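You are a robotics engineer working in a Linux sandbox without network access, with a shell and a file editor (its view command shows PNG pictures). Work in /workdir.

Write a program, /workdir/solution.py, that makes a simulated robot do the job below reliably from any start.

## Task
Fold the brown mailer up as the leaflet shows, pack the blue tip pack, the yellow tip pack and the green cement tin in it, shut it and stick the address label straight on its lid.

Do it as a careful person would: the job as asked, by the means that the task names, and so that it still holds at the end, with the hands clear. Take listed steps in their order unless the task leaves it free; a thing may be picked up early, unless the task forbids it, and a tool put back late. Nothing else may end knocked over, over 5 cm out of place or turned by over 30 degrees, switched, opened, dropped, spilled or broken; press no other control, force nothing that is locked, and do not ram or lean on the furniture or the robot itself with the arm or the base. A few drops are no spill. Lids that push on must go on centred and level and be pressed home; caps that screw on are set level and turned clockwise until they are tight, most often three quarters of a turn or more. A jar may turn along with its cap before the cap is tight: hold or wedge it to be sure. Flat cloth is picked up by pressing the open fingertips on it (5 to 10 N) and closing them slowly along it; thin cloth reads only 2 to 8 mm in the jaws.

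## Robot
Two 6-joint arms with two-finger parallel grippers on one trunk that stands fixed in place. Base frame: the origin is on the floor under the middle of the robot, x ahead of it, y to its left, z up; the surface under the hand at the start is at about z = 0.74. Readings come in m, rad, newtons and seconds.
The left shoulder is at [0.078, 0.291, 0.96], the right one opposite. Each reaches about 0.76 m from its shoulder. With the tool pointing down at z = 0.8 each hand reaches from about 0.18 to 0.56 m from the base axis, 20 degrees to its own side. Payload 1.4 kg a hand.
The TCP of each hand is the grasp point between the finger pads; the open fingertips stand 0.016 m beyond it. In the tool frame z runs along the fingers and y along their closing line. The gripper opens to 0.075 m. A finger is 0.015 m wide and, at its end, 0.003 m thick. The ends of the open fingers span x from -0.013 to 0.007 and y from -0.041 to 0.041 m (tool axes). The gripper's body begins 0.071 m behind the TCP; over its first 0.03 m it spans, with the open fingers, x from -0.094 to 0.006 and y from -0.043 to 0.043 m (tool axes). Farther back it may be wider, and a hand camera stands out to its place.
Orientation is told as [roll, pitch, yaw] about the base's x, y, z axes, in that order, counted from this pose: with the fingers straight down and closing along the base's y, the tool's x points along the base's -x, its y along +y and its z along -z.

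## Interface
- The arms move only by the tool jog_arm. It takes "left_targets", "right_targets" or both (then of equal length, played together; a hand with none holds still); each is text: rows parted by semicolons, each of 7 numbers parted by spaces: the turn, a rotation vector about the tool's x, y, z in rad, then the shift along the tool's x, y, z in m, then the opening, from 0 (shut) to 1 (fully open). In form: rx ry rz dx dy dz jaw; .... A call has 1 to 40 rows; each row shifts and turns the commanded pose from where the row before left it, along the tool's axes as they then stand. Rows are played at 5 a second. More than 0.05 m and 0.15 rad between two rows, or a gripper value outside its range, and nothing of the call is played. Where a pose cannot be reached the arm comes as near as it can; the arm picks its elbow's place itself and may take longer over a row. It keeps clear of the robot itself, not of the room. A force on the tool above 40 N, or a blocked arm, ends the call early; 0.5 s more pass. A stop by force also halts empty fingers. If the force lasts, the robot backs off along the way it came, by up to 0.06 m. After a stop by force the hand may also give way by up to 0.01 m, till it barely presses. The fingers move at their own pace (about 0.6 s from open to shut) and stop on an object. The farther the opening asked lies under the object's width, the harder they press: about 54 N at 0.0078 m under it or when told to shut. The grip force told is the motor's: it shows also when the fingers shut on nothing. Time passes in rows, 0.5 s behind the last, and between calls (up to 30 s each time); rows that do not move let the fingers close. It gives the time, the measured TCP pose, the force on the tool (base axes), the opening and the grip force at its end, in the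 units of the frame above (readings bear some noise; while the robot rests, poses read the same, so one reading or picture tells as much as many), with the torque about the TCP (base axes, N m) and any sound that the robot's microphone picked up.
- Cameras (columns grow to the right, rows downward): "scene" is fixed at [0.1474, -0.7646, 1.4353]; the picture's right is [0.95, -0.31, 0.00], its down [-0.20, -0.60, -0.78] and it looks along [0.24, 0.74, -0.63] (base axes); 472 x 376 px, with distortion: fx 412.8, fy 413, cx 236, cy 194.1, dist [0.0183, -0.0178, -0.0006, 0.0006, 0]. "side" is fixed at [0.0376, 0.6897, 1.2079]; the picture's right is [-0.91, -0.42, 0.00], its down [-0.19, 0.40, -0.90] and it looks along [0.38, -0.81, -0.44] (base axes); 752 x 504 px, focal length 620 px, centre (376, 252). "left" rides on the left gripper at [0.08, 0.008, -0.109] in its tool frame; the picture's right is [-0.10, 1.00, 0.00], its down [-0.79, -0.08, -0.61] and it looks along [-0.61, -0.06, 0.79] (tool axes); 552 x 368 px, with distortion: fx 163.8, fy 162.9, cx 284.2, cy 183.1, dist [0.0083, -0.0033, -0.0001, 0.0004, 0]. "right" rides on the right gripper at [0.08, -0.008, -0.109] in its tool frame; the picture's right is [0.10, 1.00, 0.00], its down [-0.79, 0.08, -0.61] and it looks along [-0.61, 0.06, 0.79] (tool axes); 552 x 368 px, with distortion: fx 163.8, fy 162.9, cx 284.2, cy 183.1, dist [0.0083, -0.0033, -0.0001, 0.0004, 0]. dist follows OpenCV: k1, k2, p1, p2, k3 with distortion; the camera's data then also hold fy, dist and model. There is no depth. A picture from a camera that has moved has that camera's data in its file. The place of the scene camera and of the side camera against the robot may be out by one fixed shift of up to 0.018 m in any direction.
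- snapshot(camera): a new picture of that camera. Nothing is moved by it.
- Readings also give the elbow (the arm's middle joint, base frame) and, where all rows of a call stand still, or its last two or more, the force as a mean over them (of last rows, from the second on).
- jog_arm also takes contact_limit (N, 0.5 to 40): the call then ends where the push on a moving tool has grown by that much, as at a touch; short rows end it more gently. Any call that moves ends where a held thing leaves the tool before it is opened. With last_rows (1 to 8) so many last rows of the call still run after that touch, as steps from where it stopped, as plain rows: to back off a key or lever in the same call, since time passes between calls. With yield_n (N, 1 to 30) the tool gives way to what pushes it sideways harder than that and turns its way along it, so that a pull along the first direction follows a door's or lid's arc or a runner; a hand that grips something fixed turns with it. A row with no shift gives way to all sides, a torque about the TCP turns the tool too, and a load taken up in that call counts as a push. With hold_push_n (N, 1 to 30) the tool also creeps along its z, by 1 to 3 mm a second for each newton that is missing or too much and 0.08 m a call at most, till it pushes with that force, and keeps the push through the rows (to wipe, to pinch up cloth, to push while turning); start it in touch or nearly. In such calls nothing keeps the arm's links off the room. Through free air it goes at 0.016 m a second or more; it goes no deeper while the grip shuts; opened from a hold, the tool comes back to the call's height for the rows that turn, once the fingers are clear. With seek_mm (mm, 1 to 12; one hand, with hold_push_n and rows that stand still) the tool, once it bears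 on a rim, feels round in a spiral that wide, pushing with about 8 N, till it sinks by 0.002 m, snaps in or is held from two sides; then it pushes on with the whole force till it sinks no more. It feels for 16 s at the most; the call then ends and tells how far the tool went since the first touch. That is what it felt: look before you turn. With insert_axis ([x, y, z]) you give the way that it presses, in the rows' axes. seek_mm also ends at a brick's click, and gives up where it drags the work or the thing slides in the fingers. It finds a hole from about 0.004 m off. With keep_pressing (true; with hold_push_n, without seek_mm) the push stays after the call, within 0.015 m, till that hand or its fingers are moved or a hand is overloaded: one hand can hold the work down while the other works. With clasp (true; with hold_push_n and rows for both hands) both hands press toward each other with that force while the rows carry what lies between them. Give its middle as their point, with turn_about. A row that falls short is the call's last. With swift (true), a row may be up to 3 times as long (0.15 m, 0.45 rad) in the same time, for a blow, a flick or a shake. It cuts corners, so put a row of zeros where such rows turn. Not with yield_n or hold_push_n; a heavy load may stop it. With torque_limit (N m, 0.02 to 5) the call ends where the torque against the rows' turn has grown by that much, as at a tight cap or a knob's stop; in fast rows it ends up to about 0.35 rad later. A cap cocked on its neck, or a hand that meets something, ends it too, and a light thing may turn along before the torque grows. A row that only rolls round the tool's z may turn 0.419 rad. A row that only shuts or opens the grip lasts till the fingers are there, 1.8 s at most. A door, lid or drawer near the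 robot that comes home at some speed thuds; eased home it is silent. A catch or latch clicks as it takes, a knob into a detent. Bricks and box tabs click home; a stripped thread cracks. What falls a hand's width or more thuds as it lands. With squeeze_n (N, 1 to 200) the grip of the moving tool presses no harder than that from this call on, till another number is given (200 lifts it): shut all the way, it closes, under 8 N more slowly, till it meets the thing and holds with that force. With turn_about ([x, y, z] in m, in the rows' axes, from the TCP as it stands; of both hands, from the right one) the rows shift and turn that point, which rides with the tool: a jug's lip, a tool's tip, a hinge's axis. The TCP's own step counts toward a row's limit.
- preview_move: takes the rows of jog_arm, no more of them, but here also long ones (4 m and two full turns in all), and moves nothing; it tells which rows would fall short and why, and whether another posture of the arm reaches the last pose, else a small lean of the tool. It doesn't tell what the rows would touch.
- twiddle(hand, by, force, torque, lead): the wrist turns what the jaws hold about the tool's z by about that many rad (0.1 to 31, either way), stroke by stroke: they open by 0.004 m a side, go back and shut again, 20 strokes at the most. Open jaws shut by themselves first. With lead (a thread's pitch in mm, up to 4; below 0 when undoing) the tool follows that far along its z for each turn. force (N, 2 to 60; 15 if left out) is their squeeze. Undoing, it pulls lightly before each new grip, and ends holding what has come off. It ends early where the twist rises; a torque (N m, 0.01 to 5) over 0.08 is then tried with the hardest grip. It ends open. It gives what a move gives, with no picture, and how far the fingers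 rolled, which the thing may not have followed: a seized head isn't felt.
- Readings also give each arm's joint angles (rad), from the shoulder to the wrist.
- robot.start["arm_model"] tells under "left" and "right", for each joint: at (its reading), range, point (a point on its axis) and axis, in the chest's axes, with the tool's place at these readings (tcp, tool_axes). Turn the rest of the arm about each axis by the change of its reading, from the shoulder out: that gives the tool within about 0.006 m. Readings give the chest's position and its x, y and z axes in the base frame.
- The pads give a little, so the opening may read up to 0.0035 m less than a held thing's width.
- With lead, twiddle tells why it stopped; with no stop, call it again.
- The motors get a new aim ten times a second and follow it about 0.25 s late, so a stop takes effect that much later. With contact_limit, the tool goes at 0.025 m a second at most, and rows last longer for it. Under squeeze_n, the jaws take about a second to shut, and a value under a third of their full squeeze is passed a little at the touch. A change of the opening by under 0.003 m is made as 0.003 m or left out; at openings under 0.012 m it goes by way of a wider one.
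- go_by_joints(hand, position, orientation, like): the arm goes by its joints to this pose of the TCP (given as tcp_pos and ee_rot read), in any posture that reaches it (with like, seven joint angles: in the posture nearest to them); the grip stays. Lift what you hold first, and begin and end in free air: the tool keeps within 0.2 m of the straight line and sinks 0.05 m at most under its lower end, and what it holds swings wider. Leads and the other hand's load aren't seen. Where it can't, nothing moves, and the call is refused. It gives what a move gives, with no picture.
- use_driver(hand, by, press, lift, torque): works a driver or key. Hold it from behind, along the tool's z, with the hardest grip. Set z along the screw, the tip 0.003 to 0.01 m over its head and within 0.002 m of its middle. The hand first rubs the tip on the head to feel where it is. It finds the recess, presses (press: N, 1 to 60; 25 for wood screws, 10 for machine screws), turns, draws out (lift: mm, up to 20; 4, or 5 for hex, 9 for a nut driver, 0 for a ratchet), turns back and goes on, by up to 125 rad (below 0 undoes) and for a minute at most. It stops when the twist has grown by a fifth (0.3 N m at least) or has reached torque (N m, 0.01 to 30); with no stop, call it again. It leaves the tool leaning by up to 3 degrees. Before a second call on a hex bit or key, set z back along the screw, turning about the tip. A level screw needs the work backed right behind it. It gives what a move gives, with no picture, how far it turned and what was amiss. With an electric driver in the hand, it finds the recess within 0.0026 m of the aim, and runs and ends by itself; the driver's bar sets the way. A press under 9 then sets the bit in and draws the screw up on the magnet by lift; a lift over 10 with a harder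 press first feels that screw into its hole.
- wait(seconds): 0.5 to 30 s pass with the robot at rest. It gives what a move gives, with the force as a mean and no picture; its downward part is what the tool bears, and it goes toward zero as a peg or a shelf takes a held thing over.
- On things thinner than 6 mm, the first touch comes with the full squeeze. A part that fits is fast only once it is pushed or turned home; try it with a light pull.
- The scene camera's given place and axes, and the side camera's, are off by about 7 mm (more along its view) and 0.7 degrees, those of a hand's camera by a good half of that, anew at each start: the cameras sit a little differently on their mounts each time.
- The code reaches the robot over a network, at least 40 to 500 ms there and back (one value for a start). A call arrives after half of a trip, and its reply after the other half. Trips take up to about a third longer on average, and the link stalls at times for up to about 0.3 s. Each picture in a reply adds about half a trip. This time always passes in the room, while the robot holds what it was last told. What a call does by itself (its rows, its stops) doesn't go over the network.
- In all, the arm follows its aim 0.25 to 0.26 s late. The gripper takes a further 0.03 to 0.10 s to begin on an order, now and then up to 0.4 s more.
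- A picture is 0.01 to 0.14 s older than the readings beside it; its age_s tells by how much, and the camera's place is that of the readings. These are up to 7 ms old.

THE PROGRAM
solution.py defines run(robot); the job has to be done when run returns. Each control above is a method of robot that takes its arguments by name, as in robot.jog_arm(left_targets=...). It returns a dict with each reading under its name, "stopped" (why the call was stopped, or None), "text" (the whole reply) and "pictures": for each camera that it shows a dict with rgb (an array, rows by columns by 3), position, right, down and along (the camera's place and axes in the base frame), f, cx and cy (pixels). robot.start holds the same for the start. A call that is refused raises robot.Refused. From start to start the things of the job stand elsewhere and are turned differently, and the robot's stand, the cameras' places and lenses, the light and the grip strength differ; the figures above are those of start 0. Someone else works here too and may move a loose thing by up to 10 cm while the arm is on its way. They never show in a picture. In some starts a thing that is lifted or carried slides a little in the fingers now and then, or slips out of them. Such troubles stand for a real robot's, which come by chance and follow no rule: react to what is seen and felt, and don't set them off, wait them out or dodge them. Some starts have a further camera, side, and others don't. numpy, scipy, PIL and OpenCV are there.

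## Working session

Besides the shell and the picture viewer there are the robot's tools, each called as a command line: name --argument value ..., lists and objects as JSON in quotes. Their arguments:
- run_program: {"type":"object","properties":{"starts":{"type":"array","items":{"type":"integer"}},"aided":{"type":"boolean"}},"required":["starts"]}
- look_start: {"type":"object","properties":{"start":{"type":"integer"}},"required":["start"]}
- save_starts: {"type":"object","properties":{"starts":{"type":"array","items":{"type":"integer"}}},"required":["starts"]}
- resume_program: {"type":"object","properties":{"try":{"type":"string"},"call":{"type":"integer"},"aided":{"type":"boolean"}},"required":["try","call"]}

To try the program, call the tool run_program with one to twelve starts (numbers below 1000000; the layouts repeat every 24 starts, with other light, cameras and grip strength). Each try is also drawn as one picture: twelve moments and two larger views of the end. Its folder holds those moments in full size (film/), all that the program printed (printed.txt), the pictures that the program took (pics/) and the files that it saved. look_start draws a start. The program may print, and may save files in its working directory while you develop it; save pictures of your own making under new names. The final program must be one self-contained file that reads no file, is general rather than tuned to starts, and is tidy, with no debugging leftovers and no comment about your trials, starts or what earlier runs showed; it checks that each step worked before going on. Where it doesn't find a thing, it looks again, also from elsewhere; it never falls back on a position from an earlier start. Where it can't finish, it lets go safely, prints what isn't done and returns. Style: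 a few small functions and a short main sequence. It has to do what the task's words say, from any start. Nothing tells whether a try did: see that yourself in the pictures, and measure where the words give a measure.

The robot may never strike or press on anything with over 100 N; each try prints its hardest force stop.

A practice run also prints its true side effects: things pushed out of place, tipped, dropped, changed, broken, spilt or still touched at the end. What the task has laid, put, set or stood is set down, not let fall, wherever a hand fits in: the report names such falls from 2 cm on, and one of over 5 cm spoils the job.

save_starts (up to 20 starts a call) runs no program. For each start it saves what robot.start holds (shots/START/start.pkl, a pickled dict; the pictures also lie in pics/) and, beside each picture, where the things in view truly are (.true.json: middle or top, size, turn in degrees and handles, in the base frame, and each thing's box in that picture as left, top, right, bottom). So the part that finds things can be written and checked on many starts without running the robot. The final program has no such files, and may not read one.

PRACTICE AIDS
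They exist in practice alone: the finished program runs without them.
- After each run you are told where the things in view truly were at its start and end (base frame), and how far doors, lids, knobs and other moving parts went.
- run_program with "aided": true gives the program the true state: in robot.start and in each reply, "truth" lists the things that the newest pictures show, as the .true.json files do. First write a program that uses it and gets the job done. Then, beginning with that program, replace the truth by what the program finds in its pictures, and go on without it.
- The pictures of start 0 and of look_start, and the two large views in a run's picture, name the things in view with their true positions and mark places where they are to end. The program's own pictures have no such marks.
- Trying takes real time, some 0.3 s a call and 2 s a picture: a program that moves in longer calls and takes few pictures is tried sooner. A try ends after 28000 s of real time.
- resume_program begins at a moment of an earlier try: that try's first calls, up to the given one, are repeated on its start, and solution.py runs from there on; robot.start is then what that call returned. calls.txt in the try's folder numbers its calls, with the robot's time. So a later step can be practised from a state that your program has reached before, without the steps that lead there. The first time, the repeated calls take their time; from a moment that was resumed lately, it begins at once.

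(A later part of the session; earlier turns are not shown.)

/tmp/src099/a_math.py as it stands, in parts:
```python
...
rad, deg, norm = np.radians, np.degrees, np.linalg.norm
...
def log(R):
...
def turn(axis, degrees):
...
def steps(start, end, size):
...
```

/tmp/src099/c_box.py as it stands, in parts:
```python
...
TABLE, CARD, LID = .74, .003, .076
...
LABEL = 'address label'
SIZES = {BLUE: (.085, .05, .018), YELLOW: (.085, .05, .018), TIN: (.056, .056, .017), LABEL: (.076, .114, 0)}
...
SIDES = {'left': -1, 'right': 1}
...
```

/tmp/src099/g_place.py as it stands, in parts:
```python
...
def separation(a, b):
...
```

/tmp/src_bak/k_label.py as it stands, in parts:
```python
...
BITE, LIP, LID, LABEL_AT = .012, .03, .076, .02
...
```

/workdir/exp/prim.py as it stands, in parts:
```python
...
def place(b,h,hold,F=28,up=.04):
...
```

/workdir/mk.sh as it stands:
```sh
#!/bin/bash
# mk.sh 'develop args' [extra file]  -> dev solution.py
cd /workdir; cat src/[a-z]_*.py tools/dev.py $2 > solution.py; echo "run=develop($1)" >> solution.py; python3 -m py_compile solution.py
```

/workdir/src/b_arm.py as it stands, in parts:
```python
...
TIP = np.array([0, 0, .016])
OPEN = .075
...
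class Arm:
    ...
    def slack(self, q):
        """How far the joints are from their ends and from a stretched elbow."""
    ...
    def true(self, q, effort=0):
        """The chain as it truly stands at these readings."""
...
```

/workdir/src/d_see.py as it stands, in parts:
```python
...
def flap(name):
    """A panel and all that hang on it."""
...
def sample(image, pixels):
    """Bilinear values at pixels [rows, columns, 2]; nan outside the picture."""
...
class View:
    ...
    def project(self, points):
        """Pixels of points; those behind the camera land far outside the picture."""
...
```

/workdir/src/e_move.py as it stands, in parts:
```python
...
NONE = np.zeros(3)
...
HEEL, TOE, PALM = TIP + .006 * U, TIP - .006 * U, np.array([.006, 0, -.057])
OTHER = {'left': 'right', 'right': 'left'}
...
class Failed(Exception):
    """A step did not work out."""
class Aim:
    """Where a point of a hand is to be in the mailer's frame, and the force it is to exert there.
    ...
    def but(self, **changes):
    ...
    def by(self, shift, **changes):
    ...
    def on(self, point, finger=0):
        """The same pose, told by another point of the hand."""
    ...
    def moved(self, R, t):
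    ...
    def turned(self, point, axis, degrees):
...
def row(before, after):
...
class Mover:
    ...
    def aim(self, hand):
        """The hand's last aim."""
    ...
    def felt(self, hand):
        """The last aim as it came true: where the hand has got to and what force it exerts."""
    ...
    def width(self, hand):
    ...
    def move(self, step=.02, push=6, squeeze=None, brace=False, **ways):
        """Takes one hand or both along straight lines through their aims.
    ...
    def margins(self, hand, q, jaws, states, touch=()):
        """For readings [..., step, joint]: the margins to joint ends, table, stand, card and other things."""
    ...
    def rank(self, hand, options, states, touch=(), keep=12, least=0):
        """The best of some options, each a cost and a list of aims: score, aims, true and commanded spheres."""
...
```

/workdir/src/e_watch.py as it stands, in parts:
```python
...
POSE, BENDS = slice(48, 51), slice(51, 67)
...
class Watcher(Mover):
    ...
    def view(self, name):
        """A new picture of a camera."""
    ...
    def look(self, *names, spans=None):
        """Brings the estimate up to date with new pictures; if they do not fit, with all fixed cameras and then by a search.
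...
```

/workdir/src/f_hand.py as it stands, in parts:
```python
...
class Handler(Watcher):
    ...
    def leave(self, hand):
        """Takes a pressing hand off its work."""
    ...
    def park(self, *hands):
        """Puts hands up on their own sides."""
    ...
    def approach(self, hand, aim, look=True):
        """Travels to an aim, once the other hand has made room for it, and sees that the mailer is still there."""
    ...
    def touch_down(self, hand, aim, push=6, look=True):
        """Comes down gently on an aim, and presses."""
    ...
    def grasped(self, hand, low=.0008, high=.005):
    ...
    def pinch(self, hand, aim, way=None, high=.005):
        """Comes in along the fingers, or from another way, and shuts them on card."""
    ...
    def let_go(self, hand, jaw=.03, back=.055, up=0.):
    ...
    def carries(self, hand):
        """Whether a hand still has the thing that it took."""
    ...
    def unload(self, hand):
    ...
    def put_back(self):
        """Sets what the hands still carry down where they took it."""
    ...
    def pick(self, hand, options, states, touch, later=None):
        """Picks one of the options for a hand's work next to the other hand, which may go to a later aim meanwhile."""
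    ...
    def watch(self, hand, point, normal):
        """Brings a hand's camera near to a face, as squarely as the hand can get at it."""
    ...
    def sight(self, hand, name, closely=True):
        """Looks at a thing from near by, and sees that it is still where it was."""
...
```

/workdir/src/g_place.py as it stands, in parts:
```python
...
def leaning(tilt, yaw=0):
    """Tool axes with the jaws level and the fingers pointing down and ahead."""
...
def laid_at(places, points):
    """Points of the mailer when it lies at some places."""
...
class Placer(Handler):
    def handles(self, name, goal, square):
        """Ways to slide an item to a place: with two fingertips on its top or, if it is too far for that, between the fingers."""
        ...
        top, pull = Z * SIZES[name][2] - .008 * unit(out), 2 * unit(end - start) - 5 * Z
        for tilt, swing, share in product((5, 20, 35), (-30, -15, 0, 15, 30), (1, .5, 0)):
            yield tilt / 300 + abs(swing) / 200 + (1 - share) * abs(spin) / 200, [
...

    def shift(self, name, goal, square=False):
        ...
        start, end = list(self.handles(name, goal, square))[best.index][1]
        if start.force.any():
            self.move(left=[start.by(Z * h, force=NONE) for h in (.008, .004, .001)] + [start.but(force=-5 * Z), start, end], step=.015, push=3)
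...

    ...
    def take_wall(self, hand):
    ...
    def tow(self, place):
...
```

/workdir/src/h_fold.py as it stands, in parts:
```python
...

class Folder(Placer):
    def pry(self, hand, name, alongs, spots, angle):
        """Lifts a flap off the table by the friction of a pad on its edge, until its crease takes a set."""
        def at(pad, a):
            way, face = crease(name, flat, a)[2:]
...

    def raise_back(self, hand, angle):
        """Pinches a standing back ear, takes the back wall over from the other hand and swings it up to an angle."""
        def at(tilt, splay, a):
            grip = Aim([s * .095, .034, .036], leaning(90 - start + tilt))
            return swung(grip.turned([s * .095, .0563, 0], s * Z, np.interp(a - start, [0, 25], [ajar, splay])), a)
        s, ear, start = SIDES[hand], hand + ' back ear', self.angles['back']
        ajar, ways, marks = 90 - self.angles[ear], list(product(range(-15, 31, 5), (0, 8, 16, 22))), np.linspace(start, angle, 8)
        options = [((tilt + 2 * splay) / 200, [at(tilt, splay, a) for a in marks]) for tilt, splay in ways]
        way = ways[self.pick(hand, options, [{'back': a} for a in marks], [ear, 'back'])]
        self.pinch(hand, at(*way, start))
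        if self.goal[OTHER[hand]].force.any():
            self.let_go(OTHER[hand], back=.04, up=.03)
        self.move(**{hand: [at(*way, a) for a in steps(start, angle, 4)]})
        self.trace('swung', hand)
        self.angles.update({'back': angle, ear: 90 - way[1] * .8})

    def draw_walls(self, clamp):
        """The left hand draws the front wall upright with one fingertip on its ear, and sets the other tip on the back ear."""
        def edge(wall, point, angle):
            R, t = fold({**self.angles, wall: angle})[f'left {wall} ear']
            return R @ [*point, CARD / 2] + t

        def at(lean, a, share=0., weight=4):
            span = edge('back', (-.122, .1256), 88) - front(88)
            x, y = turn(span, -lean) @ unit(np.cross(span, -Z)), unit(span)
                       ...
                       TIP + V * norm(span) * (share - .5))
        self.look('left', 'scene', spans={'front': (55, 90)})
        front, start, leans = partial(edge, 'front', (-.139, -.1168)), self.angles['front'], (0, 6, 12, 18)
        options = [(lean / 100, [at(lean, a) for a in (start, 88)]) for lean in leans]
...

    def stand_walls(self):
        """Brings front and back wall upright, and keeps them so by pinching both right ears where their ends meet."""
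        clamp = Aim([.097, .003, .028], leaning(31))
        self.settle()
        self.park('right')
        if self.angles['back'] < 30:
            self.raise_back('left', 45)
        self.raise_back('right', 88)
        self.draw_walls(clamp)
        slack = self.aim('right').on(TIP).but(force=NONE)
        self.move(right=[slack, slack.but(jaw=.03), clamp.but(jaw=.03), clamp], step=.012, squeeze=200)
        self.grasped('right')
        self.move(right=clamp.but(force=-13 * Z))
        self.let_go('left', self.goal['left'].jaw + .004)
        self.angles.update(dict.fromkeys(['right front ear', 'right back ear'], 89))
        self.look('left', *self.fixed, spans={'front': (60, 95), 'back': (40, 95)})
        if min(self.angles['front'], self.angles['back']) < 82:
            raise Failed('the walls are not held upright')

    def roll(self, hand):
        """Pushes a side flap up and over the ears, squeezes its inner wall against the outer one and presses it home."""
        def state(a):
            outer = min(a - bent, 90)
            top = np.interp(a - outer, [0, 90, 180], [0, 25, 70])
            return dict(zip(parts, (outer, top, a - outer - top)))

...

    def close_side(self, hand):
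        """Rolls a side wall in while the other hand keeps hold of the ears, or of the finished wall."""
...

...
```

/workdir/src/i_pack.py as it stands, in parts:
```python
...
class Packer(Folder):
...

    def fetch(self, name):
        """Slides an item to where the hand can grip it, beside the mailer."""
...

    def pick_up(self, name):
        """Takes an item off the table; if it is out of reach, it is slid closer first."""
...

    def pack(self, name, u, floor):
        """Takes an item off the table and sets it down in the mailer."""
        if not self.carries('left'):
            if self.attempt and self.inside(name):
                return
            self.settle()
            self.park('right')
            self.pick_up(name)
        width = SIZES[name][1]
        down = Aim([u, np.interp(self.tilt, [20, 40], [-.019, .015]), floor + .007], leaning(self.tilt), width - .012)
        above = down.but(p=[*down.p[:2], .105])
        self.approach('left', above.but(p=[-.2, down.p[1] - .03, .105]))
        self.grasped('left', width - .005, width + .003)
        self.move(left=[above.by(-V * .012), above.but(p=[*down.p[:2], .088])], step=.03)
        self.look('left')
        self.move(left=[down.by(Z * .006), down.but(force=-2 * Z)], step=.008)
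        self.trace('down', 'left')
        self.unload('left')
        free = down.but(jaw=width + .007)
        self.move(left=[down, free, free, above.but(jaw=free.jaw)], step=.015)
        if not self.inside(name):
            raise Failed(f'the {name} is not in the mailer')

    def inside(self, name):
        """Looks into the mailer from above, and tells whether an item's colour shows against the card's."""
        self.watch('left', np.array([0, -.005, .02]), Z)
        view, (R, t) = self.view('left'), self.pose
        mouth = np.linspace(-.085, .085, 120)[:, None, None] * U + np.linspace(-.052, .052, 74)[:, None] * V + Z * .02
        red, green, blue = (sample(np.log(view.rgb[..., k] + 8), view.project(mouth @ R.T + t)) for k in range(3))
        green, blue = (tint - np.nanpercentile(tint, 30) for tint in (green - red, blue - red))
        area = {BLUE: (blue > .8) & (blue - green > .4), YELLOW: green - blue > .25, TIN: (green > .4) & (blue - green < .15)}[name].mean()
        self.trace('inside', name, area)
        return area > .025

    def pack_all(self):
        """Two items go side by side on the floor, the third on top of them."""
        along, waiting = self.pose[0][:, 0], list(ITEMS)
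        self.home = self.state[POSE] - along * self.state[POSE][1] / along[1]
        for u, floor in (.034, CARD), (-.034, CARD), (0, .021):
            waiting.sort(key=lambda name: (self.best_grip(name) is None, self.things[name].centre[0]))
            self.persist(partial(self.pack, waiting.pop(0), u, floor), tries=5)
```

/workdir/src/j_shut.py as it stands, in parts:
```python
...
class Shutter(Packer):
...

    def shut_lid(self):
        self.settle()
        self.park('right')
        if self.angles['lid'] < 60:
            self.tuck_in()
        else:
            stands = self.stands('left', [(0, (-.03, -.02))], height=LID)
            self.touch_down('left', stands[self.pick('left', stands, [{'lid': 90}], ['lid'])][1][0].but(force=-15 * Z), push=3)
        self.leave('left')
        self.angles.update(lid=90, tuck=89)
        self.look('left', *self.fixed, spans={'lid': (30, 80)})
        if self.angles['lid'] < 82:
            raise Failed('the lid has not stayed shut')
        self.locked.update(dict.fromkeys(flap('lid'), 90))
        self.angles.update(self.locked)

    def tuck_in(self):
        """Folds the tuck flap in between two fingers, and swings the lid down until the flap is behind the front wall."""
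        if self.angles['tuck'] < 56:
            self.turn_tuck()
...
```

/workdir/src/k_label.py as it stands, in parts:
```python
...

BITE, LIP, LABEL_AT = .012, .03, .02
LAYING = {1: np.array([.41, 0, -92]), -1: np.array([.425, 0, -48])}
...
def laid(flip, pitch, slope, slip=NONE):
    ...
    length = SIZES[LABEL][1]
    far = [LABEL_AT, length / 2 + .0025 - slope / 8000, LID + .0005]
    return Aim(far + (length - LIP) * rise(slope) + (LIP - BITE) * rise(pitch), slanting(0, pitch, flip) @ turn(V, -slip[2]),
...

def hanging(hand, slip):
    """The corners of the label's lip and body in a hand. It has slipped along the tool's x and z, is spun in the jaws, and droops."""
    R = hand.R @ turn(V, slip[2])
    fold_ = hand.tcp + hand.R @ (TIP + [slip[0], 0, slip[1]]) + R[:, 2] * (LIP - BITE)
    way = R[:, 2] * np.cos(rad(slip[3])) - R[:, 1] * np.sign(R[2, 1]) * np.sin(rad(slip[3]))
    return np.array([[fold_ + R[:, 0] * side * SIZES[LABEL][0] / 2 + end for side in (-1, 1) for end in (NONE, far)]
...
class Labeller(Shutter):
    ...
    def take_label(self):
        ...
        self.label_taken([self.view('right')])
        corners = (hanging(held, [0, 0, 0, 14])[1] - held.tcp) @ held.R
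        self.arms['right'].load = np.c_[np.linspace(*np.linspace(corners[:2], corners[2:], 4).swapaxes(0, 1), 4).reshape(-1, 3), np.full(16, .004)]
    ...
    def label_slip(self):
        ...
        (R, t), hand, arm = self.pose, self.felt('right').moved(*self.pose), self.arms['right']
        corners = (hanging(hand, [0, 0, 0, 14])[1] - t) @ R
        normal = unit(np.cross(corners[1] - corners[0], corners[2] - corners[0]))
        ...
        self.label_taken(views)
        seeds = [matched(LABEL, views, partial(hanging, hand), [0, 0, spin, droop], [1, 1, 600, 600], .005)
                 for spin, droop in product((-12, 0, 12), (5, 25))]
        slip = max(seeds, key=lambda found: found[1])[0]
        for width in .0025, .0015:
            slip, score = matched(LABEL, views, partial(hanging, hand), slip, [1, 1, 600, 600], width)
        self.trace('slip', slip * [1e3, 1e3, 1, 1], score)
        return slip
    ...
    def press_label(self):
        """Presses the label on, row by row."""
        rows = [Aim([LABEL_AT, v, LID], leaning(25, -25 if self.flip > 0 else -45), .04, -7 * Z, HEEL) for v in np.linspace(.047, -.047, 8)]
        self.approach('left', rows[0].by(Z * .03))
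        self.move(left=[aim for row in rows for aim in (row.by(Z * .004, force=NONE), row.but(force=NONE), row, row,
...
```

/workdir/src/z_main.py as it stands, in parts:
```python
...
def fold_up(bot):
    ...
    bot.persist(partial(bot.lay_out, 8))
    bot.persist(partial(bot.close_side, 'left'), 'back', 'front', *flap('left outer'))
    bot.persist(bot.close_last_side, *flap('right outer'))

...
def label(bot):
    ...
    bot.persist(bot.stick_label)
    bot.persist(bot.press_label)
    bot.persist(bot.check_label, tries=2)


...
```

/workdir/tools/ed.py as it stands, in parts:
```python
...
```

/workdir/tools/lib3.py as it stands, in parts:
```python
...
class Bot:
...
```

```bash
cd /workdir && cat > /tmp/e.py <<'E'
from ed import *
f='src/k_label.py'
sub(f,"BITE, LIP, LABEL_AT = .012, .03, .02","BITE, LIP, DROOP, LABEL_AT = .012, .03, rad(11), .02")
sub(f,"length / 2 + .0025 - slope","length / 2 + .0015 - slope")
sub(f,'''def hanging(hand, slip):
    """The corners of the label's lip and body in a hand. It has slipped along the tool's x and z, is spun in the jaws, and droops."""''',
'''def hanging(hand, slip=NONE):
    """The corners of the label's lip and drooping body in a hand. It has slipped along the tool's x and z, and is spun in the jaws."""''')
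sub(f,"np.cos(rad(slip[3])) - R[:, 1] * np.sign(R[2, 1]) * np.sin(rad(slip[3]))","np.cos(DROOP) - R[:, 1] * np.sign(R[2, 1]) * np.sin(DROOP)")
sub(f,"hanging(held, [0, 0, 0, 14])","hanging(held)")
sub(f,"hanging(hand, [0, 0, 0, 14])","hanging(hand)")
sub(f,'''[0, 0, spin, droop], [1, 1, 600, 600], .005)
                 for spin, droop in product((-12, 0, 12), (5, 25))]''','''[0, -.004, spin], [1, 1, 600], .005) for spin in (-12, 0, 12)]''')
sub(f,"slip, [1, 1, 600, 600], width)","slip, [1, 1, 600], width)")
sub(f,"slip * [1e3, 1e3, 1, 1]","slip * [1e3, 1e3, 1]")
sub(f,'''        """Presses the label on, row by row."""
        rows = [Aim([LABEL_AT, v, LID], leaning(25, -25 if self.flip > 0 else -45), .04, -7 * Z, HEEL) for v in np.linspace(.047, -.047, 8)]
''','''        """Presses the label on, row by row, with both fingertips well within the lid."""
        R = leaning(25, -25 if self.flip > 0 else -45)
        rows = [Aim([LABEL_AT, v * (.044 - .02 * abs(R[1, 1])), LID], R, .04, -7 * Z, HEEL) for v in np.linspace(1.1, -1, 7)]
''')
f='src/j_shut.py'
between(f,"    def shut_lid(self):","    def tuck_in(self):",'''    def shut_lid(self):
        """Shuts the lid, or presses it home if its flap is already tucked in, and sees that it stays so."""
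        self.settle()
        self.park('right')
        if self.angles['lid'] < 60:
            self.tuck_in()
        else:
            stands = self.stands('left', [(0, (-.045, -.02))], height=LID)
            self.touch_down('left', stands[self.pick('left', stands, [{'lid': 90}], ['lid'])][1][0].but(force=-15 * Z), push=3)
        self.leave('left')
        self.locked.pop('lid', None)
        self.angles.update(lid=90, tuck=89)
        self.look('left', *self.fixed, spans={'lid': (30, 80)})
        if self.angles['lid'] < 82:
            raise Failed('the lid has not stayed shut')
        self.locked.update(dict.fromkeys(flap('lid'), 90))
        self.angles.update(self.locked)

''')
f='src/z_main.py'
sub(f,"    bot.persist(bot.press_label)\n","    bot.persist(bot.press_label)\n    bot.persist(bot.shut_lid, 'lid')\n")
sub(f,"    bot.persist(partial(bot.close_side, 'left'), 'back', 'front', *flap('left outer'))\n","    bot.persist(bot.close_first_side, 'back', 'front', *flap('left outer'))\n")
f='src/h_fold.py'
between(f,"    def raise_back(self, hand, angle):","    def draw_walls(self, clamp):",'''    def raise_back(self, hand, angle):
        """Pinches a standing back ear, takes the back wall over from the other hand and swings it up to an angle.
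        The ear may turn a little in the pinch, so the hand looks and makes up for that."""
        def at(tilt, splay, a):
            grip = Aim([s * .095, .034, .036], leaning(90 - start + tilt))
            return swung(grip.turned([s * .095, .0563, 0], s * Z, np.interp(a - start, [0, 25], [ajar, splay])), a)
        s, ear, start = SIDES[hand], hand + ' back ear', self.angles['back']
        ajar, ways, marks = 90 - self.angles[ear], list(product(range(-15, 31, 5), (0, 8, 16, 22))), np.linspace(start, angle, 8)
        options = [((tilt + 2 * splay) / 200, [at(tilt, splay, a) for a in marks]) for tilt, splay in ways]
        way = ways[self.pick(hand, options, [{'back': a} for a in marks], [ear, 'back'])]
        self.pinch(hand, at(*way, start))
        if self.keeper:
            self.let_go(self.keeper, back=.04, up=.03)
        self.keeper = hand
        self.move(**{hand: [at(*way, a) for a in steps(start, angle, 4)]})
        self.trace('swung', hand)
        self.angles.update({'back': angle, ear: 90 - way[1] * .8})
        self.look(OTHER[hand], 'scene', spans={'front': (55, 90), 'back': (angle - 20, angle)})
        if self.angles['back'] < angle - 3:
            self.move(**{hand: [at(*way, a) for a in steps(angle, min(2 * angle - 1 - self.angles['back'], angle + 10), 4)]})
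            self.trace('swung', hand)
            self.angles['back'] = angle

''')
sub(f,"        self.look('left', 'scene', spans={'front': (55, 90)})\n","")
between(f,"    def stand_walls(self):","    def roll(self, hand):",'''    def stand_walls(self):
        """Brings front and back wall upright, and keeps them so by pinching both right ears where their ends meet.
        One hand holds on all the while, or the lid's weight would tip the mailer over."""
        clamp = Aim([.097, .003, .028], leaning(31))
        if not self.keeper:
            self.settle()
            self.park('right')
            if self.angles['back'] < 30:
                self.raise_back('left', 45)
        if self.keeper != 'right':
            self.raise_back('right', 88)
        self.draw_walls(clamp)
        self.keeper, slack = 'left', self.aim('right').on(TIP).but(force=NONE)
        self.move(right=[slack, slack.but(jaw=.03), clamp.but(jaw=.03), clamp], step=.012, squeeze=200)
        self.grasped('right')
        self.keeper = 'right'
        self.move(right=clamp.but(force=-13 * Z))
        self.let_go('left', self.goal['left'].jaw + .004)
        self.angles.update(dict.fromkeys(['right front ear', 'right back ear'], 89))
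        self.look('left', *self.fixed, spans={'front': (60, 95), 'back': (40, 95)})
        if min(self.angles['front'], self.angles['back']) < 82 - 4 * self.attempt:
            raise Failed('the walls are not held upright')
        self.upright = True

''')
between(f,"    def close_side(self, hand):","ZZZZ",'') if False else None
s=open(f).read(); s=s[:s.index("    def close_side(self, hand):")]+'''    def keeps(self, hand):
        """Whether a hand that is to keep the mailer in shape still has card between its fingers."""
        return self.keeper == hand and .0008 < self.width(hand) < .016

    def close_side(self, hand):
        """Rolls a side wall in while the other hand holds the mailer down, and takes over from that hand."""
        self.move(**{OTHER[hand]: self.aim(OTHER[hand]).but(force=-13 * Z)})
        if self.locked:
            self.look(hand, 'scene', spans={hand + ' outer': (20, 70)})
        self.roll(hand)
        self.keeper = hand
        self.let_go(OTHER[hand], back=.08)

    def close_first_side(self):
        if self.keeper == 'right' and not self.keeps('right'):
            self.keeper, self.upright = None, False
        if not self.upright:
            self.stand_walls()
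        self.close_side('left')

    def close_last_side(self):
        if not self.keeps('left'):
            self.keeper = None
            self.take_wall('left')
            self.keeper = 'left'
        self.close_side('right')
        self.keeper = None
        self.let_go('right', back=.08)
'''
s=s.replace("class Folder(Placer):\n","class Folder(Placer):\n    upright = False\n\n")
open(f,'w').write(s)
E
PYTHONPATH=tools python3 /tmp/e.py && cat tools/dev.py | sed -n '22,200p'
```

```text
class Count:
    def __init__(s,r,n): s.r=r; s.n=n; s.start=r.start; s.Refused=r.Refused; s.truth=s.old={}
    def __getattr__(s,name):
        def f(**k):
            s.n+=1
            try: r=getattr(s.r,name)(**k)
            except s.Refused as e: say('  REFUSED',s.n,name,str(e)[:150]); raise
            if name=='go_by_joints': say('  anchor',s.n,k['hand'],mm(np.array(r[k['hand']+'_tcp_pos'])-k['position']),round(r['t']-s.bot.last['t'],1))
            if name=='snapshot':
                s.truth.update({t['name']:t for t in r.get('truth',[])})
                os.makedirs('views',exist_ok=True); pic=r['pictures'][k['camera']]
                pickle.dump((k['camera'],{**s.bot.last,**r,'pictures':{k['camera']:{**pic,'rgb':cv2.imencode('.png',pic['rgb'])[1]}}},s.bot.dump()),open('views/%03d.pkl'%s.n,'wb'))
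            else:
                s.old=s.truth or s.old; s.truth={}
                if notes(r): say('  NOTE',s.n,notes(r)[:160])
            return r
        return f
class Done(Exception): pass
class Dev(Labeller):
    first=last=ck=None; off=np.zeros(3); n_edges=0; shown={}; stage=0; dry=False
    def __init__(s,robot):
        start=robot.start; s.robot=Count(robot,0); s.robot.bot=s; s.skip=0
        if s.ck:
            d=pickle.load(open(s.ck,'rb')); d=d[2] if type(d) is tuple else d; s.robot.start={**start,'arm_model':d['am'],'pictures':dict.fromkeys(d['fixed']),'chest position':d['chest']}
        s.asleep=bool(s.ck); Labeller.__init__(s,s.robot); s.asleep=False; s.am=s.robot.start['arm_model']; s.chest=s.robot.start['chest position']
        if s.ck: s.restore(d); s.skip=s.stage+1; s.stage=0
    def anchor(s,h):
        if not s.asleep: return Labeller.anchor(s,h)
        s.command[h],s.wanted[h]=s.measured(h),s.joints(h)
    def dump(s):
        d={k:v for k,v in vars(s).items() if k not in('robot','arms','goal','things','last','skip','loads','watching','asleep')}
        return deepcopy(dict(d,goal={h:vars(g) for h,g in s.goal.items()},things={n:tuple(b) for n,b in s.things.items()},load=s.arms['left'].load,n=s.robot.n,rload=s.arms['right'].load,held={h:(vars(l.grip),*l[1:]) for h,l in s.loads.items()}))
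    def restore(s,d):
        d=deepcopy(d); s.state[:]=d.pop('state'); s.robot.n=d.pop('n'); s.arms['left'].load=d.pop('load'); s.arms['right'].load=d.pop('rload',np.zeros((0,4))); s.loads={h:Load(Aim(**l[0]),*l[1:]) for h,l in d.pop('held',{}).items()}; s.goal={h:Aim(**g) for h,g in d.pop('goal').items()}; s.things={n:Block(*b) for n,b in d.pop('things').items()}; vars(s).update(d); s.command={h:(*c[:2],s.goal[h].jaw) for h,c in s.command.items()}
    def persist(s,step,*a,**k):
        s.stage+=1
        if s.stage<s.skip: return
        name=getattr(step,'__name__',None) or step.func.__name__+' '+str(step.args[0])
        say('==',s.stage,name,'call',s.robot.n,'t',s.last['t'])
        def logged():
            try: return step()
            except Failed as e: say('  FAILED',s.robot.n,e); raise
        Labeller.persist(s,logged,*a,**{**k,**({'tries':s.tries} if s.tries else {})})
        if not s.dry: pickle.dump(s.dump(),open('ck%d.pkl'%s.stage,'wb'))
        if s.stage==s.stop: raise Done
    def pack_all(s):
        if s.skip<=14: return Labeller.pack_all(s)
        for u,floor in (.034, CARD), (-.034, CARD), (0, .021):
            waiting=sorted([n for n in ITEMS if n in s.things] or ITEMS,key=lambda n:n in s.things and s.stage+1>=s.skip and (s.best_grip(n) is None,s.things[n].centre[0]))
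            s.persist(partial(s.pack,waiting[0],u,floor),tries=5)
    def glance(s,kind):
        if not s.peek or s.fine and s.stage not in s.fine: return ''
        s.robot.truth={}; os.makedirs('peek',exist_ok=True); os.makedirs('views',exist_ok=True)
        for c in s.fixed[::-1][:s.peek]:
            s.robot.n+=1; r=s.robot.r.snapshot(camera=c); p=r['pictures'][c]; s.robot.truth.update({t['name']:t for t in r.get('truth',[])})
            v=View(c,p,s.state[SLOTS[c]]); x,y=v.project(s.pose[1]+Z*.08).astype(int); k=int(.19*v.f/norm(v.position-s.pose[1]))
            cv2.imwrite('peek/%03d_%s.png'%(s.robot.n,kind),cv2.resize(cv2.getRectSubPix(p['rgb'][...,::-1].copy(),(2*k,2*k),(int(x),int(y))),(360,360),interpolation=cv2.INTER_CUBIC))
        if kind!='step': pickle.dump((None,None,s.dump()),open('views/%03d.pkl'%s.robot.n,'wb'))
        T=s.robot.truth; m=T.get('brown mailer'); A=angles_of(T)
        return '| '+(m and '%s %.0f tilt%g '%(mm(m['centre']),m['yaw'],m['tilt']) or '')+' '.join('%s%.0f'%(short(n),a) for n,a in sorted(A.items()) if n not in s.locked and abs(a)>2.5 and (s.stage not in(12,13) or n[:4]!=('righ' if s.stage==12 else 'left') or 'ear' in n))
    def snap(s,kind,cams=('right',),h='right',thing=LABEL):
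        os.makedirs('peek',exist_ok=True); os.makedirs('views',exist_ok=True); T={}
        for c in cams:
            s.robot.n+=1; r=s.robot.r.snapshot(camera=c); p=r['pictures'][c]; T.update({t['name']:t for t in r.get('truth',[])})
            pickle.dump((c,{**s.last,**r,'pictures':{c:{**p,'rgb':cv2.imencode('.png',p['rgb'])[1]}}},s.dump()),open('views/%03d.pkl'%s.robot.n,'wb'))
            v=View(c,p,s.state[SLOTS[c]],*((s.arms[c],s.joints(c)) if c in HANDS else ())); w=s.felt(h).on(TIP).moved(*s.pose).p; x,y=v.project(w).astype(int); k=int(.085*v.f/norm(v.position-w))
            cv2.imwrite('peek/%03d_%s.png'%(s.robot.n,kind),cv2.resize(cv2.getRectSubPix(p['rgb'][...,::-1].copy(),(2*k,2*k),(int(x),int(y))),(360,360),interpolation=cv2.INTER_CUBIC))
        t=T.get(thing); say('  snap',s.robot.n,kind,s.tell(h),t and '| %s %.0f tilt%s'%(mm(t['centre']),t['yaw'],t.get('tilt')))
    def tell(s,h):
        f=s.felt(h); return '%s %s d%s F%s w%.1f'%(h[0],mm(f.p),mm(f.p-s.aim(h).p),mm(f.force/1e3),s.width(h)*1e3)
    def follow(s,hand,at,marks,*a,**k):
        try: Labeller.follow(s,hand,at,marks,*a,**k)
        finally: say('  follow',round(marks[-1]),s.tell(hand),s.glance('follow'))
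    def trace(s,kind,*a):
        T=s.robot.old if kind=='look' and len(a[0])>8 else s.robot.truth
        if kind=='count': s.n_edges=a[0]
        elif kind=='step':
            if s.stage in s.steps: say('   step',round(a[1]),s.tell(a[0]),s.tell(OTHER[a[0]]),s.glance('step'))
        elif kind=='travel':
            if a[2].max()>.7 or a[3][:,3:5].min()<0: say('  travel',a[0][0],'%.1f'%a[2].max(),'qtscogl'[a[2].argmax()],*(mm(x[3:5]) for x in (a[3][0],a[3].min(0),a[3][-1])))
        elif kind=='pair':
            gap=min(gap_between(a[0].true,a[1].true).min(),gap_between(a[0].told,a[1].told).min()) if a[0] is not a[1] else .099
            say('  pair',a[0].index,a[1].index,'%.2f'%a[0].margins[0],mm(a[0].margins[1:]),'%.2f'%a[1].margins[0],mm(a[1].margins[1:]),mm([gap]))
        elif kind=='look':
            m=T.get('brown mailer'); A=angles_of(T); e=''
            if m:
                d=s.state[POSE]-[*m['centre'][:2],m['yaw']]
                if len(a[0])>8: s.off=d; say('  offsets',*(deg(s.arms[h].error[:6]).round(1) for h in HANDS),d)
                d=d-s.off; e='err%s %.1f'%(mm(d[:2]),d[2])+(' TILT %g'%m['tilt'] if m['tilt'] else '')
            say('  look',s.robot.n,''.join(v.name[0] if v.name!='side' else 'S' for v in a[0][:5]),'q%.2f n%d'%(a[1],s.n_edges),mm(s.state[48:50]),'%.1f'%s.state[50],e,
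                ' '.join('%s%.0f'%(short(n),s.angles[n])+('(%.0f)'%A[n] if n in A else '') for n in CREASES if n not in s.locked and (abs(s.angles[n]-s.shown.get(n,0))>2.5 or abs(A.get(n,s.angles[n])-s.angles[n])>3.5 and n[-3:] not in('top','ner'))))
            s.shown={n:s.angles[n] if abs(s.angles[n]-s.shown.get(n,0))>2.5 else s.shown.get(n,0) for n in CREASES}
        elif kind=='found':
            b,t=s.things[a[0]],T.get(a[0]); say('  found',short(a[0]),'%.2f'%s.score,mm(b.centre[:2]),'%.0f'%b.yaw,*(['err',mm((b.centre-t['centre'])[:2]-s.off[:2]),'%.1f'%((b.yaw-t['yaw']-s.off[2]+90)%180-90)] if t else []))
        elif kind=='snap':
            if s.peek: s.snap(a[0],('right',) if a[0] in('lifted','held','up') else s.fixed[-1:])
        elif kind=='spot': s.score=a[1]
        elif kind=='plan': say('  plan',*('%.3f,%.3f,%.0f'%tuple(p) for p in a[0]),*map(short,a[1]))
        elif isinstance(a[0],str) and a[0] in HANDS: say('  '+kind,s.robot.n,s.tell(a[0]),s.glance(kind))
        else: say('  '+kind,*a)
Dev.stop=0
Dev.tries=Dev.peek=0; Dev.fine=Dev.steps=()
def develop(source=None,stage=0,stop=0,tries=0,peek=0,fine=(),view=0,todo='',steps=()):
    Dev.tries,Dev.peek,Dev.fine,Dev.steps=tries,peek,fine,steps
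    def run(robot):
        start=os.getcwd().split('start')[-1]; Dev.stop=stop; Dev.ck=source and f'/workdir/runs/{source}_start{start}/ck{stage}.pkl'
        if view: Dev.ck=f'/workdir/runs/{source}_start{start}/views/{view:03d}.pkl'
        bot=Dev(robot)
        try:
            if todo: bot.attempt=0; bot.stage=bot.skip-1; exec(todo,globals(),{'b':bot}); raise Done
            fold_up(bot); bot.pack_all(); shut(bot); label(bot); bot.back_off(); say('DONE',bot.last['t'])
            for c in bot.fixed: bot.view(c)
        except Done: say('STOP',bot.robot.n)
        except Failed as e: print('FAILED at stage',bot.stage,e); say('GAVE UP')
    return run
```

```bash
cd /workdir && cat > /tmp/e.py <<'E'
from ed import *
f='src/h_fold.py'
sub(f,'''    def close_first_side(self):
        if self.keeper == 'right' and not self.keeps('right'):
            self.keeper, self.upright = None, False
        if not self.upright:
            self.stand_walls()
        self.close_side('left')

    def close_last_side(self):
        if not self.keeps('left'):
            self.keeper = None
            self.take_wall('left')
            self.keeper = 'left'
        self.close_side('right')
        self.keeper = None
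''','''    def close_first_side(self):
        if self.keeper == 'right' and not self.keeps('right'):
            self.keeper, self.upright = None, False
        if not self.upright:
            self.stand_walls()
        if not self.locked:
            self.close_side('left')

    def close_last_side(self):
        if 'right outer' not in self.locked:
            if not self.keeps('left'):
                self.keeper = None
                self.take_wall('left')
                self.keeper = 'left'
            self.close_side('right')
        self.keeper = None
''')
f='src/g_place.py'
between(f,"        for tilt, swing, share in product((5, 20, 35)","        if start.force.any():",'''        stations = [(k, start + (end - start) * k) for k in np.linspace(0, 1, 5)]
        for tilt, swing, share in product((5, 20, 35), (-30, -15, 0, 15, 30), (1, .5, 0)):
            yield tilt / 300 + abs(swing) / 200 + (1 - share) * abs(spin) / 200, [
                Aim(p + top, leaning(tilt - k * square * max(tilt - 25, 0), heading + swing + k * share * spin), .022, pull, HEEL)
                for k, p in stations]
        along, end_of = (heading, NONE) if name == TIN else (heading + (yaw - heading) % 180 - 90, .024 * V)
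        for tilt, skew, share in product((35, 42, 48, 52, 55), (-25, 0, 25), (1, .5, 0)):
            yield .4 + abs(skew) / 100 + abs(along + skew) * (1 - share) / 300, [
                Aim(p - turn(Z, along * (1 - k * share)) @ end_of + .012 * Z, leaning(tilt, (along + skew) * (1 - k * share)), OPEN)
                for k, p in stations]

    def best_handle(self, name, goal, square):
        return self.rank('left', list(self.handles(name, goal, square)), [{}], [name, 'leaflet'], least=-.06, keep=1)[0]

    def shift(self, name, goal, square=False):
        """Slides an item to a place; with square, it is turned to lie fore and aft."""
        best = self.best_handle(name, goal, square)
        self.trace('pair', best, best)
        self.approach('left', list(self.handles(name, goal, square))[best.index][1][0].by(Z * .045), look=False)
        self.sight('left', name, closely=False)
        start, *_, end = list(self.handles(name, goal, square))[best.index][1]
''')
f='src/i_pack.py'
between(f,"    def fetch(self, name):","    def pick_up(self, name):",'''    def handy(self, name, goal):
        """Whether the hand could grip an item that lies fore and aft at a place."""
        item = self.things[name]
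        self.things[name] = item.moved(*goal[:2], 0)
        choice, self.things[name] = self.best_grip(name), item
        return choice is not None

    def fetch(self, name):
        """Slides an item to where the hand can grip it, beside the mailer; if the lid is in the way, first out from behind it."""
        beside, y = laid_at([self.state[POSE]], np.linspace([-.13, -.08, 0], [-.13, .08, 0], 9)), self.state[POSE][1]
        goals = self.refuges(name, beside, np.array([.39, y + .22, TABLE]), True)[:40]
        goals = list(islice(filter(partial(self.handy, name), goals), 8))
        aside = self.refuges(name, beside, np.array([self.things[name].centre[0] - .02, y + .25, TABLE]), True)[:8]
        if not goals:
            raise Failed(f'there is no room to fetch the {name}')
        clear = (goal for goal in goals + aside if self.best_handle(name, goal, True).margins[3] > .012)
        self.shift(name, next(clear, goals[0]), True)
        self.look('left', 'scene')
        self.settle()

''')
between(f,"    def pack(self, name, u, floor):","    def pack_all(self):",'''    def pack(self, name, u, floor):
        """Takes an item off the table and sets it down in the mailer."""
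        if self.carries('left') and separation(self.state[POSE], self.home) > .03:
            self.put_back()
        if not self.carries('left'):
            self.settle()
            self.park('right')
            if name not in self.things and self.inside(name):
                return
            self.pick_up(name)
        width = SIZES[name][1]
        down = Aim([u, np.interp(self.tilt, [20, 40], [-.019, .015]), floor + .007], leaning(self.tilt), width - .012)
        above = down.but(p=[*down.p[:2], .105])
        self.approach('left', above.but(p=[-.2, down.p[1] - .03, .105]))
        self.move(left=[above.by(-V * .012), above.but(p=[*down.p[:2], .088])], step=.03)
        if self.look('left') > .012:
            raise Failed('the mailer has moved')
        self.grasped('left', width - .005, width + .003)
        self.move(left=[down.by(Z * .006), down.but(force=-2 * Z)], step=.008)
        self.trace('down', 'left')
        if self.felt('left').p[2] > down.p[2] + .02:
            self.move(left=above)
            raise Failed(f'the {name} has caught on the mailer')
        self.unload('left')
        free = down.but(jaw=width + .007)
        self.move(left=[down, free, free, above.but(jaw=free.jaw)], step=.015)
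        if not self.inside(name):
            raise Failed(f'the {name} is not in the mailer')

    def inside(self, name):
        """Looks into the mailer from above, and tells whether an item's colour shows against the card's."""
        self.watch('left', np.array([0, -.005, .02]), Z)
        self.look('left')
        view, (R, t) = self.view('left'), self.pose
        mouth = np.linspace(-.085, .085, 120)[:, None, None] * U + np.linspace(-.052, .052, 74)[:, None] * V + Z * .02
        red, green, blue = (sample(np.log(view.rgb[..., k] + 8), view.project(mouth @ R.T + t)) for k in range(3))
        green, blue = (tint - np.nanpercentile(tint, 30) for tint in (green - red, blue - red))
        area = {BLUE: (blue > .8) & (blue - green > .4), YELLOW: green - blue > .25, TIN: (green > .4) & (blue - green < .15)}[name].mean()
        self.trace('inside', name, area)
        return area > .025

''')
E
PYTHONPATH=tools python3 /tmp/e.py && head -16 src/a_math.py && sed -i 's/^from itertools import \(.*\)product/from itertools import \1islice, product/' src/a_math.py && grep -n itertools src/a_math.py && cat > /tmp/t.py <<'E'
exec(open('/workdir/tools/rv.py').read())
b=at(127,75,461); b.attempt=0
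b.things[YELLOW]=b.things[YELLOW].moved(.526,.121,67)
def shift(n,g,sq):
    o=b.best_handle(n,g,sq); print('shift',g,o.index,o.grade,o.margins); raise Done
b.shift=shift; t=time.time()
for g in [(.385,.18,TABLE),(.39,.22,TABLE),(.5,.25,TABLE)]:
    o=b.best_handle(YELLOW,np.array(g),True); print(g,o.index,o.margins.round(3))
try: b.fetch(YELLOW)
except Done: print(time.time()-t)
E
python3 /tmp/t.py
```

```text
import re
from collections import namedtuple
from contextlib import suppress
from copy import deepcopy
from functools import partial
from itertools import product, starmap

import cv2
import numpy as np
from scipy.linalg import block_diag
from scipy.spatial.transform import Rotation

U, V, Z = np.eye(3)
HANDS = ('left', 'right')
rad, deg, norm = np.radians, np.degrees, np.linalg.norm

6:from itertools import islice, product, starmap
(0.385, 0.18, 0.74) 12 [ 0.16  0.04  0.14 -0.01  0.49]
(0.39, 0.22, 0.74) 8 [ 0.11  0.04  0.11 -0.01  0.47]
(0.5, 0.25, 0.74) 4 [0.12 0.04 0.26 0.   0.45]
shift [0.39 0.19 0.74] 9 -1.6471700468751391 [ 0.12  0.04  0.17 -0.02  0.48]
3.755070209503174
```

```bash
cd /workdir && cat > /tmp/e.py <<'E'
from ed import *
f='src/i_pack.py'
sub(f,'''        clear = (goal for goal in goals + aside if self.best_handle(name, goal, True).margins[3] > .012)
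        self.shift(name, next(clear, goals[0]), True)
''','''        rooms = [min(self.best_handle(name, goal, True).margins[3], .012) for goal in goals + aside]
        self.shift(name, next(goal for goal, room in zip(goals + aside, rooms) if room > max(rooms) - .004), True)
''')
E
PYTHONPATH=tools python3 /tmp/e.py && python3 /tmp/t.py | tail -2; ./mk.sh "source='127',stage=15,stop=16,tries=3,peek=1,fine=(16,)"; grep "== 12" runs/127_start77/log.txt
```

```text
shift [0.52 0.19 0.74] 4 0.28145645713936884 [0.12 0.04 0.26 0.   0.45]
3.2337727546691895
== 12 close_side left call 353 t 643.8
```

resume_program --try "127_start75" --call 458 --aided true

```text
start 75: the program ran to its end; ended at 886 s after 119 calls; force stops 0; side effects: none; picture: runs/128_start75/film.png
truly, at the start (base frame, m): brown mailer middle [0.407, -0.13, 0.741], turned -81.0 degrees; blue tip pack middle [0.632, 0.129, 0.749], turned 15.0 degrees; brown mailer inside top [0.411, -0.129, 0.743], turned -81.0 degrees; yellow tip pack middle [0.52, 0.126, 0.749], turned -113.0 degrees; green cement tin middle [0.325, 0.174, 0.748], turned 109.0 degrees; address label middle [0.448, -0.474, 0.815], turned -85.0 degrees; brown mailer front wall middle [0.315, -0.144, 0.741], turned to -0.0 degrees (shut 90.0, open 0.0); brown mailer right front ear middle [0.336, -0.263, 0.741], turned to -0.0 degrees (shut 90.0, open 0.0); brown mailer left front ear middle [0.297, -0.026, 0.741], turned to -0.0 degrees (shut 90.0, open 0.0); brown mailer right outer wall middle [0.428, -0.263, 0.741], turned to -0.0 degrees (shut 90.0, open 0.0); brown mailer left outer wall middle [0.385, 0.004, 0.741], turned to -0.0 degrees (shut 90.0, open 0.0); brown mailer right wall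 top middle [0.435, -0.302, 0.741], turned to 0.0 degrees (shut 90.0, open 0.0); brown mailer back wall middle [0.499, -0.114, 0.741], turned to -0.0 degrees (shut 90.0, open 0.0); brown mailer left wall top middle [0.378, 0.043, 0.741], turned to 0.0 degrees (shut 90.0, open 0.0); brown mailer right inner wall middle [0.441, -0.341, 0.741], turned to 0.0 degrees (shut 90.0, open 0.0); brown mailer right back ear middle [0.516, -0.233, 0.741], turned to 0.0 degrees (shut 90.0, open 0.0)
truly, at the end (base frame, m): brown mailer middle [0.396, 0.0, 0.741], turned -90.0 degrees; blue tip pack middle [0.398, 0.035, 0.752], turned 0.0 degrees; brown mailer inside top [0.4, 0.0, 0.743], turned -90.0 degrees; yellow tip pack middle [0.483, 0.19, 0.749], turned -159.0 degrees; green cement tin middle [0.39, -0.033, 0.752], turned -128.0 degrees; address label middle [0.448, -0.474, 0.815], turned -85.0 degrees; brown mailer left lid wing middle [0.453, 0.115, 0.869], turned to 0.2 degrees (shut 90.0, open 0.0); brown mailer left back ear middle [0.427, 0.095, 0.777], turned to 89.5 degrees (shut 90.0, open 0.0); brown mailer left wall top middle [0.395, 0.095, 0.814], turned to 91.9 degrees (shut 90.0, open 0.0); brown mailer left outer wall middle [0.395, 0.099, 0.778], turned to 89.6 degrees (shut 90.0, open 0.0); brown mailer left inner wall middle [0.395, 0.091, 0.778], turned to 87.6 degrees (shut 90.0, open 0.0); brown mailer back wall middle [0.453, 0.0, 0.778], turned to 89.2 degrees (shut 90.0, open 0.0); brown mailer lid middle [0.454, 0.0, 0.869], turned to -0.1 degrees (shut 90.0, open 0.0); brown mailer tuck flap middle [0.456, 0.0, 0.957], turned to 0.0 degrees (shut 90.0, open 0.0); brown mailer front wall middle [0.339, 0.0, 0.778], turned to 89.2 degrees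 (shut 90.0, open 0.0); brown mailer right lid wing middle [0.455, -0.114, 0.869], turned to 0.7 degrees (shut 90.0, open 0.0)
truly, parts that move: brown mailer front wall turns from 90 (shut) to 0 (open) degrees: -0 at the start, -0 to 139.3 on the way, 89.2 at the end; brown mailer right front ear turns from 90 (shut) to 0 (open) degrees: -0 at the start, -9.1 to 156.8 on the way, 89.5 at the end; brown mailer left front ear turns from 90 (shut) to 0 (open) degrees: -0 at the start, -7.8 to 156.6 on the way, 89.5 at the end; brown mailer right outer wall turns from 90 (shut) to 0 (open) degrees: -0 at the start, -0 to 90.5 on the way, 89.6 at the end; brown mailer left outer wall turns from 90 (shut) to 0 (open) degrees: -0 at the start, -0.1 to 90.4 on the way, 89.6 at the end; brown mailer right wall top turns from 90 (shut) to 0 (open) degrees: 0 at the start, 0 to 94.9 on the way, 91.1 at the end; brown mailer back wall turns from 90 (shut) to 0 (open) degrees: -0 at the start, -0.1 to 89.2 on the way, 89.2 at the end; brown mailer left wall top turns from 90 (shut) to 0 (open) degrees: 0 at the start, -1.5 to 94.8 on the way, 91.9 at the end
Trying again, as there is no room to grip the yellow tip pack.
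Trying again, as there is no room to grip the yellow tip pack.
FAILED at stage 16 there is no room to grip the yellow tip pack
```

```bash
cd /workdir && cut -c1-150 runs/128_start75/log.txt | head -40
```

```text
== 16 pack yellow tip pack call 458 t 747.1
  found ytp 0.32 [526 121] 67 err [3 -2] 0.3
  pair 4 4 0.12 [44 256 2 454] 0.12 [44 256 2 454] [99]
  found ytp 0.59 [526 122] 67 err [3 -1] 0.3
  found ytp 0.35 [521 185] 35 err [4 -1] -1.1
  look 471 ls q0.93 n163 [401 -3] -89.6 err[2 0] 0.3 
  pair 9 9 0.43 [44 225 11 520] 0.43 [44 225 11 520] [99]
  found ytp 0.56 [521 186] 35 err [4 0] -0.7
  found ytp 0.35 [505 187] 27 err [3 -1] -0.2
  look 481 ls q0.83 n191 [401 -3] -90.0 err[2 0] -0.1 
  pair 11 11 0.58 [44 197 12 555] 0.58 [44 197 12 555] [99]
  found ytp 0.57 [506 187] 27 err [4 0] 0.2
  found ytp 0.39 [486 188] 27 err [4 -1] -0.7
  look 491 ls q0.86 n107 [401 -4] -90.0 err[2 -1] -0.0 
  FAILED 491 there is no room to grip the yellow tip pack
  look 497 lrsS q0.94 n758 [401 -3] -89.9 err[2 0] 0.0 
  look 501 lrsS q0.94 n758 [401 -3] -89.9 err[2 0] 0.1 
  found ytp 0.37 [487 188] 27 err [5 -1] -1.4
  pair 13 13 0.67 [45 193 10 556] 0.67 [45 193 10 556] [99]
  found ytp 0.55 [486 188] 27 err [4 -1] -1.1
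  found ytp 0.38 [486 189] 27 err [5 -1] 0.0
  look 514 ls q0.84 n109 [401 -3] -90.0 err[2 -1] -0.1 
  pair 14 14 0.67 [45 195 16 559] 0.67 [45 195 16 559] [99]
  found ytp 0.53 [485 190] 27 err [4 0] 0.1
  found ytp 0.36 [483 186] 27 err [4 -1] -0.1
  look 524 ls q0.86 n104 [401 -4] -90.0 err[2 -1] -0.1 
  pair 14 14 0.68 [45 192 14 559] 0.68 [45 192 14 559] [99]
  found ytp 0.53 [483 187] 27 err [4 0] -0.1
  found ytp 0.35 [482 186] 27 err [4 -1] -0.9
  look 534 ls q0.86 n105 [401 -4] -90.0 err[2 -1] -0.0 
  FAILED 534 there is no room to grip the yellow tip pack
  look 540 lrsS q0.93 n760 [401 -3] -89.9 err[2 0] 0.0 
  look 544 lrsS q0.94 n759 [401 -3] -89.9 err[2 0] 0.0 
  found ytp 0.36 [483 186] 27 err [5 -1] -1.2
  pair 14 14 0.68 [45 192 14 559] 0.68 [45 192 14 559] [99]
  found ytp 0.53 [482 186] 27 err [4 -1] -1.4
  found ytp 0.36 [478 186] 27 err [5 -1] -0.9
  look 557 ls q0.85 n105 [401 -4] -90.0 err[2 -1] -0.1 
  pair 14 14 0.70 [45 187 9 559] 0.70 [45 187 9 559] [99]
  found ytp 0.53 [478 187] 27 err [5 0] -0.9
```

```bash
cd /workdir && cat > /tmp/e.py <<'E'
from ed import *
f='src/i_pack.py'
between(f,"    def fetch(self, name):","    def pick_up(self, name):",'''    def fetch(self, name):
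        """Slides an item to where the hand can grip it, beside the mailer. If the lid is in the way, the mailer makes way meanwhile."""
        def room(goal):
            return min(self.best_handle(name, goal, True).margins[3], .015)
        beside = laid_at([self.state[POSE]], np.linspace([-.13, -.08, 0], [-.13, .08, 0], 9))
        goals = self.refuges(name, beside, np.array([.39, self.state[POSE][1] + .22, TABLE]), True)[:40]
        goals = list(islice(filter(partial(self.handy, name), goals), 8))
        if not goals:
            raise Failed(f'there is no room to fetch the {name}')
        if max(map(room, goals)) < .01:
            self.tow(self.home - V * np.clip(self.home[1] - self.things[LABEL].centre[1] - .26, .03, .09))
            self.park('right')
        self.shift(name, max(goals, key=room), True)
        self.look('left', 'scene')
        self.settle()

''')
E
PYTHONPATH=tools python3 /tmp/e.py; python3 - <<'E'
import json,glob
for s in range(24):
    T={}
    for f in glob.glob(f'/workdir/shots/{s}/pics/*.true.json')+glob.glob(f'/workdir/shots/{s}/*.true.json'):
        d=json.load(open(f)); d=d if isinstance(d,list) else d.get('things',d)
        for t in d: T[t['name']]=t
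    print(s,T['address label']['centre'][:2],end='; ')
E
./mk.sh "source='127',stage=15,stop=16,tries=3,peek=1,fine=(16,)"
```

```text
0 [0.302, -0.386]; 1 [0.361, -0.481]; 2 [0.514, -0.36]; 3 [0.447, -0.474]; 4 [0.339, -0.369]; 5 [0.27, -0.394]; 6 [0.552, -0.327]; 7 [0.617, -0.38]; 8 [0.476, -0.367]; 9 [0.582, -0.43]; 10 [0.554, -0.278]; 11 [0.54, -0.367]; 12 [0.57, -0.384]; 13 [0.545, -0.369]; 14 [0.598, -0.198]; 15 [0.278, -0.305]; 16 [0.391, -0.274]; 17 [0.535, -0.327]; 18 [0.474, -0.315]; 19 [0.517, -0.43]; 20 [0.54, -0.306]; 21 [0.267, -0.391]; 22 [0.494, -0.339]; 23 [0.571, -0.348]; 
```

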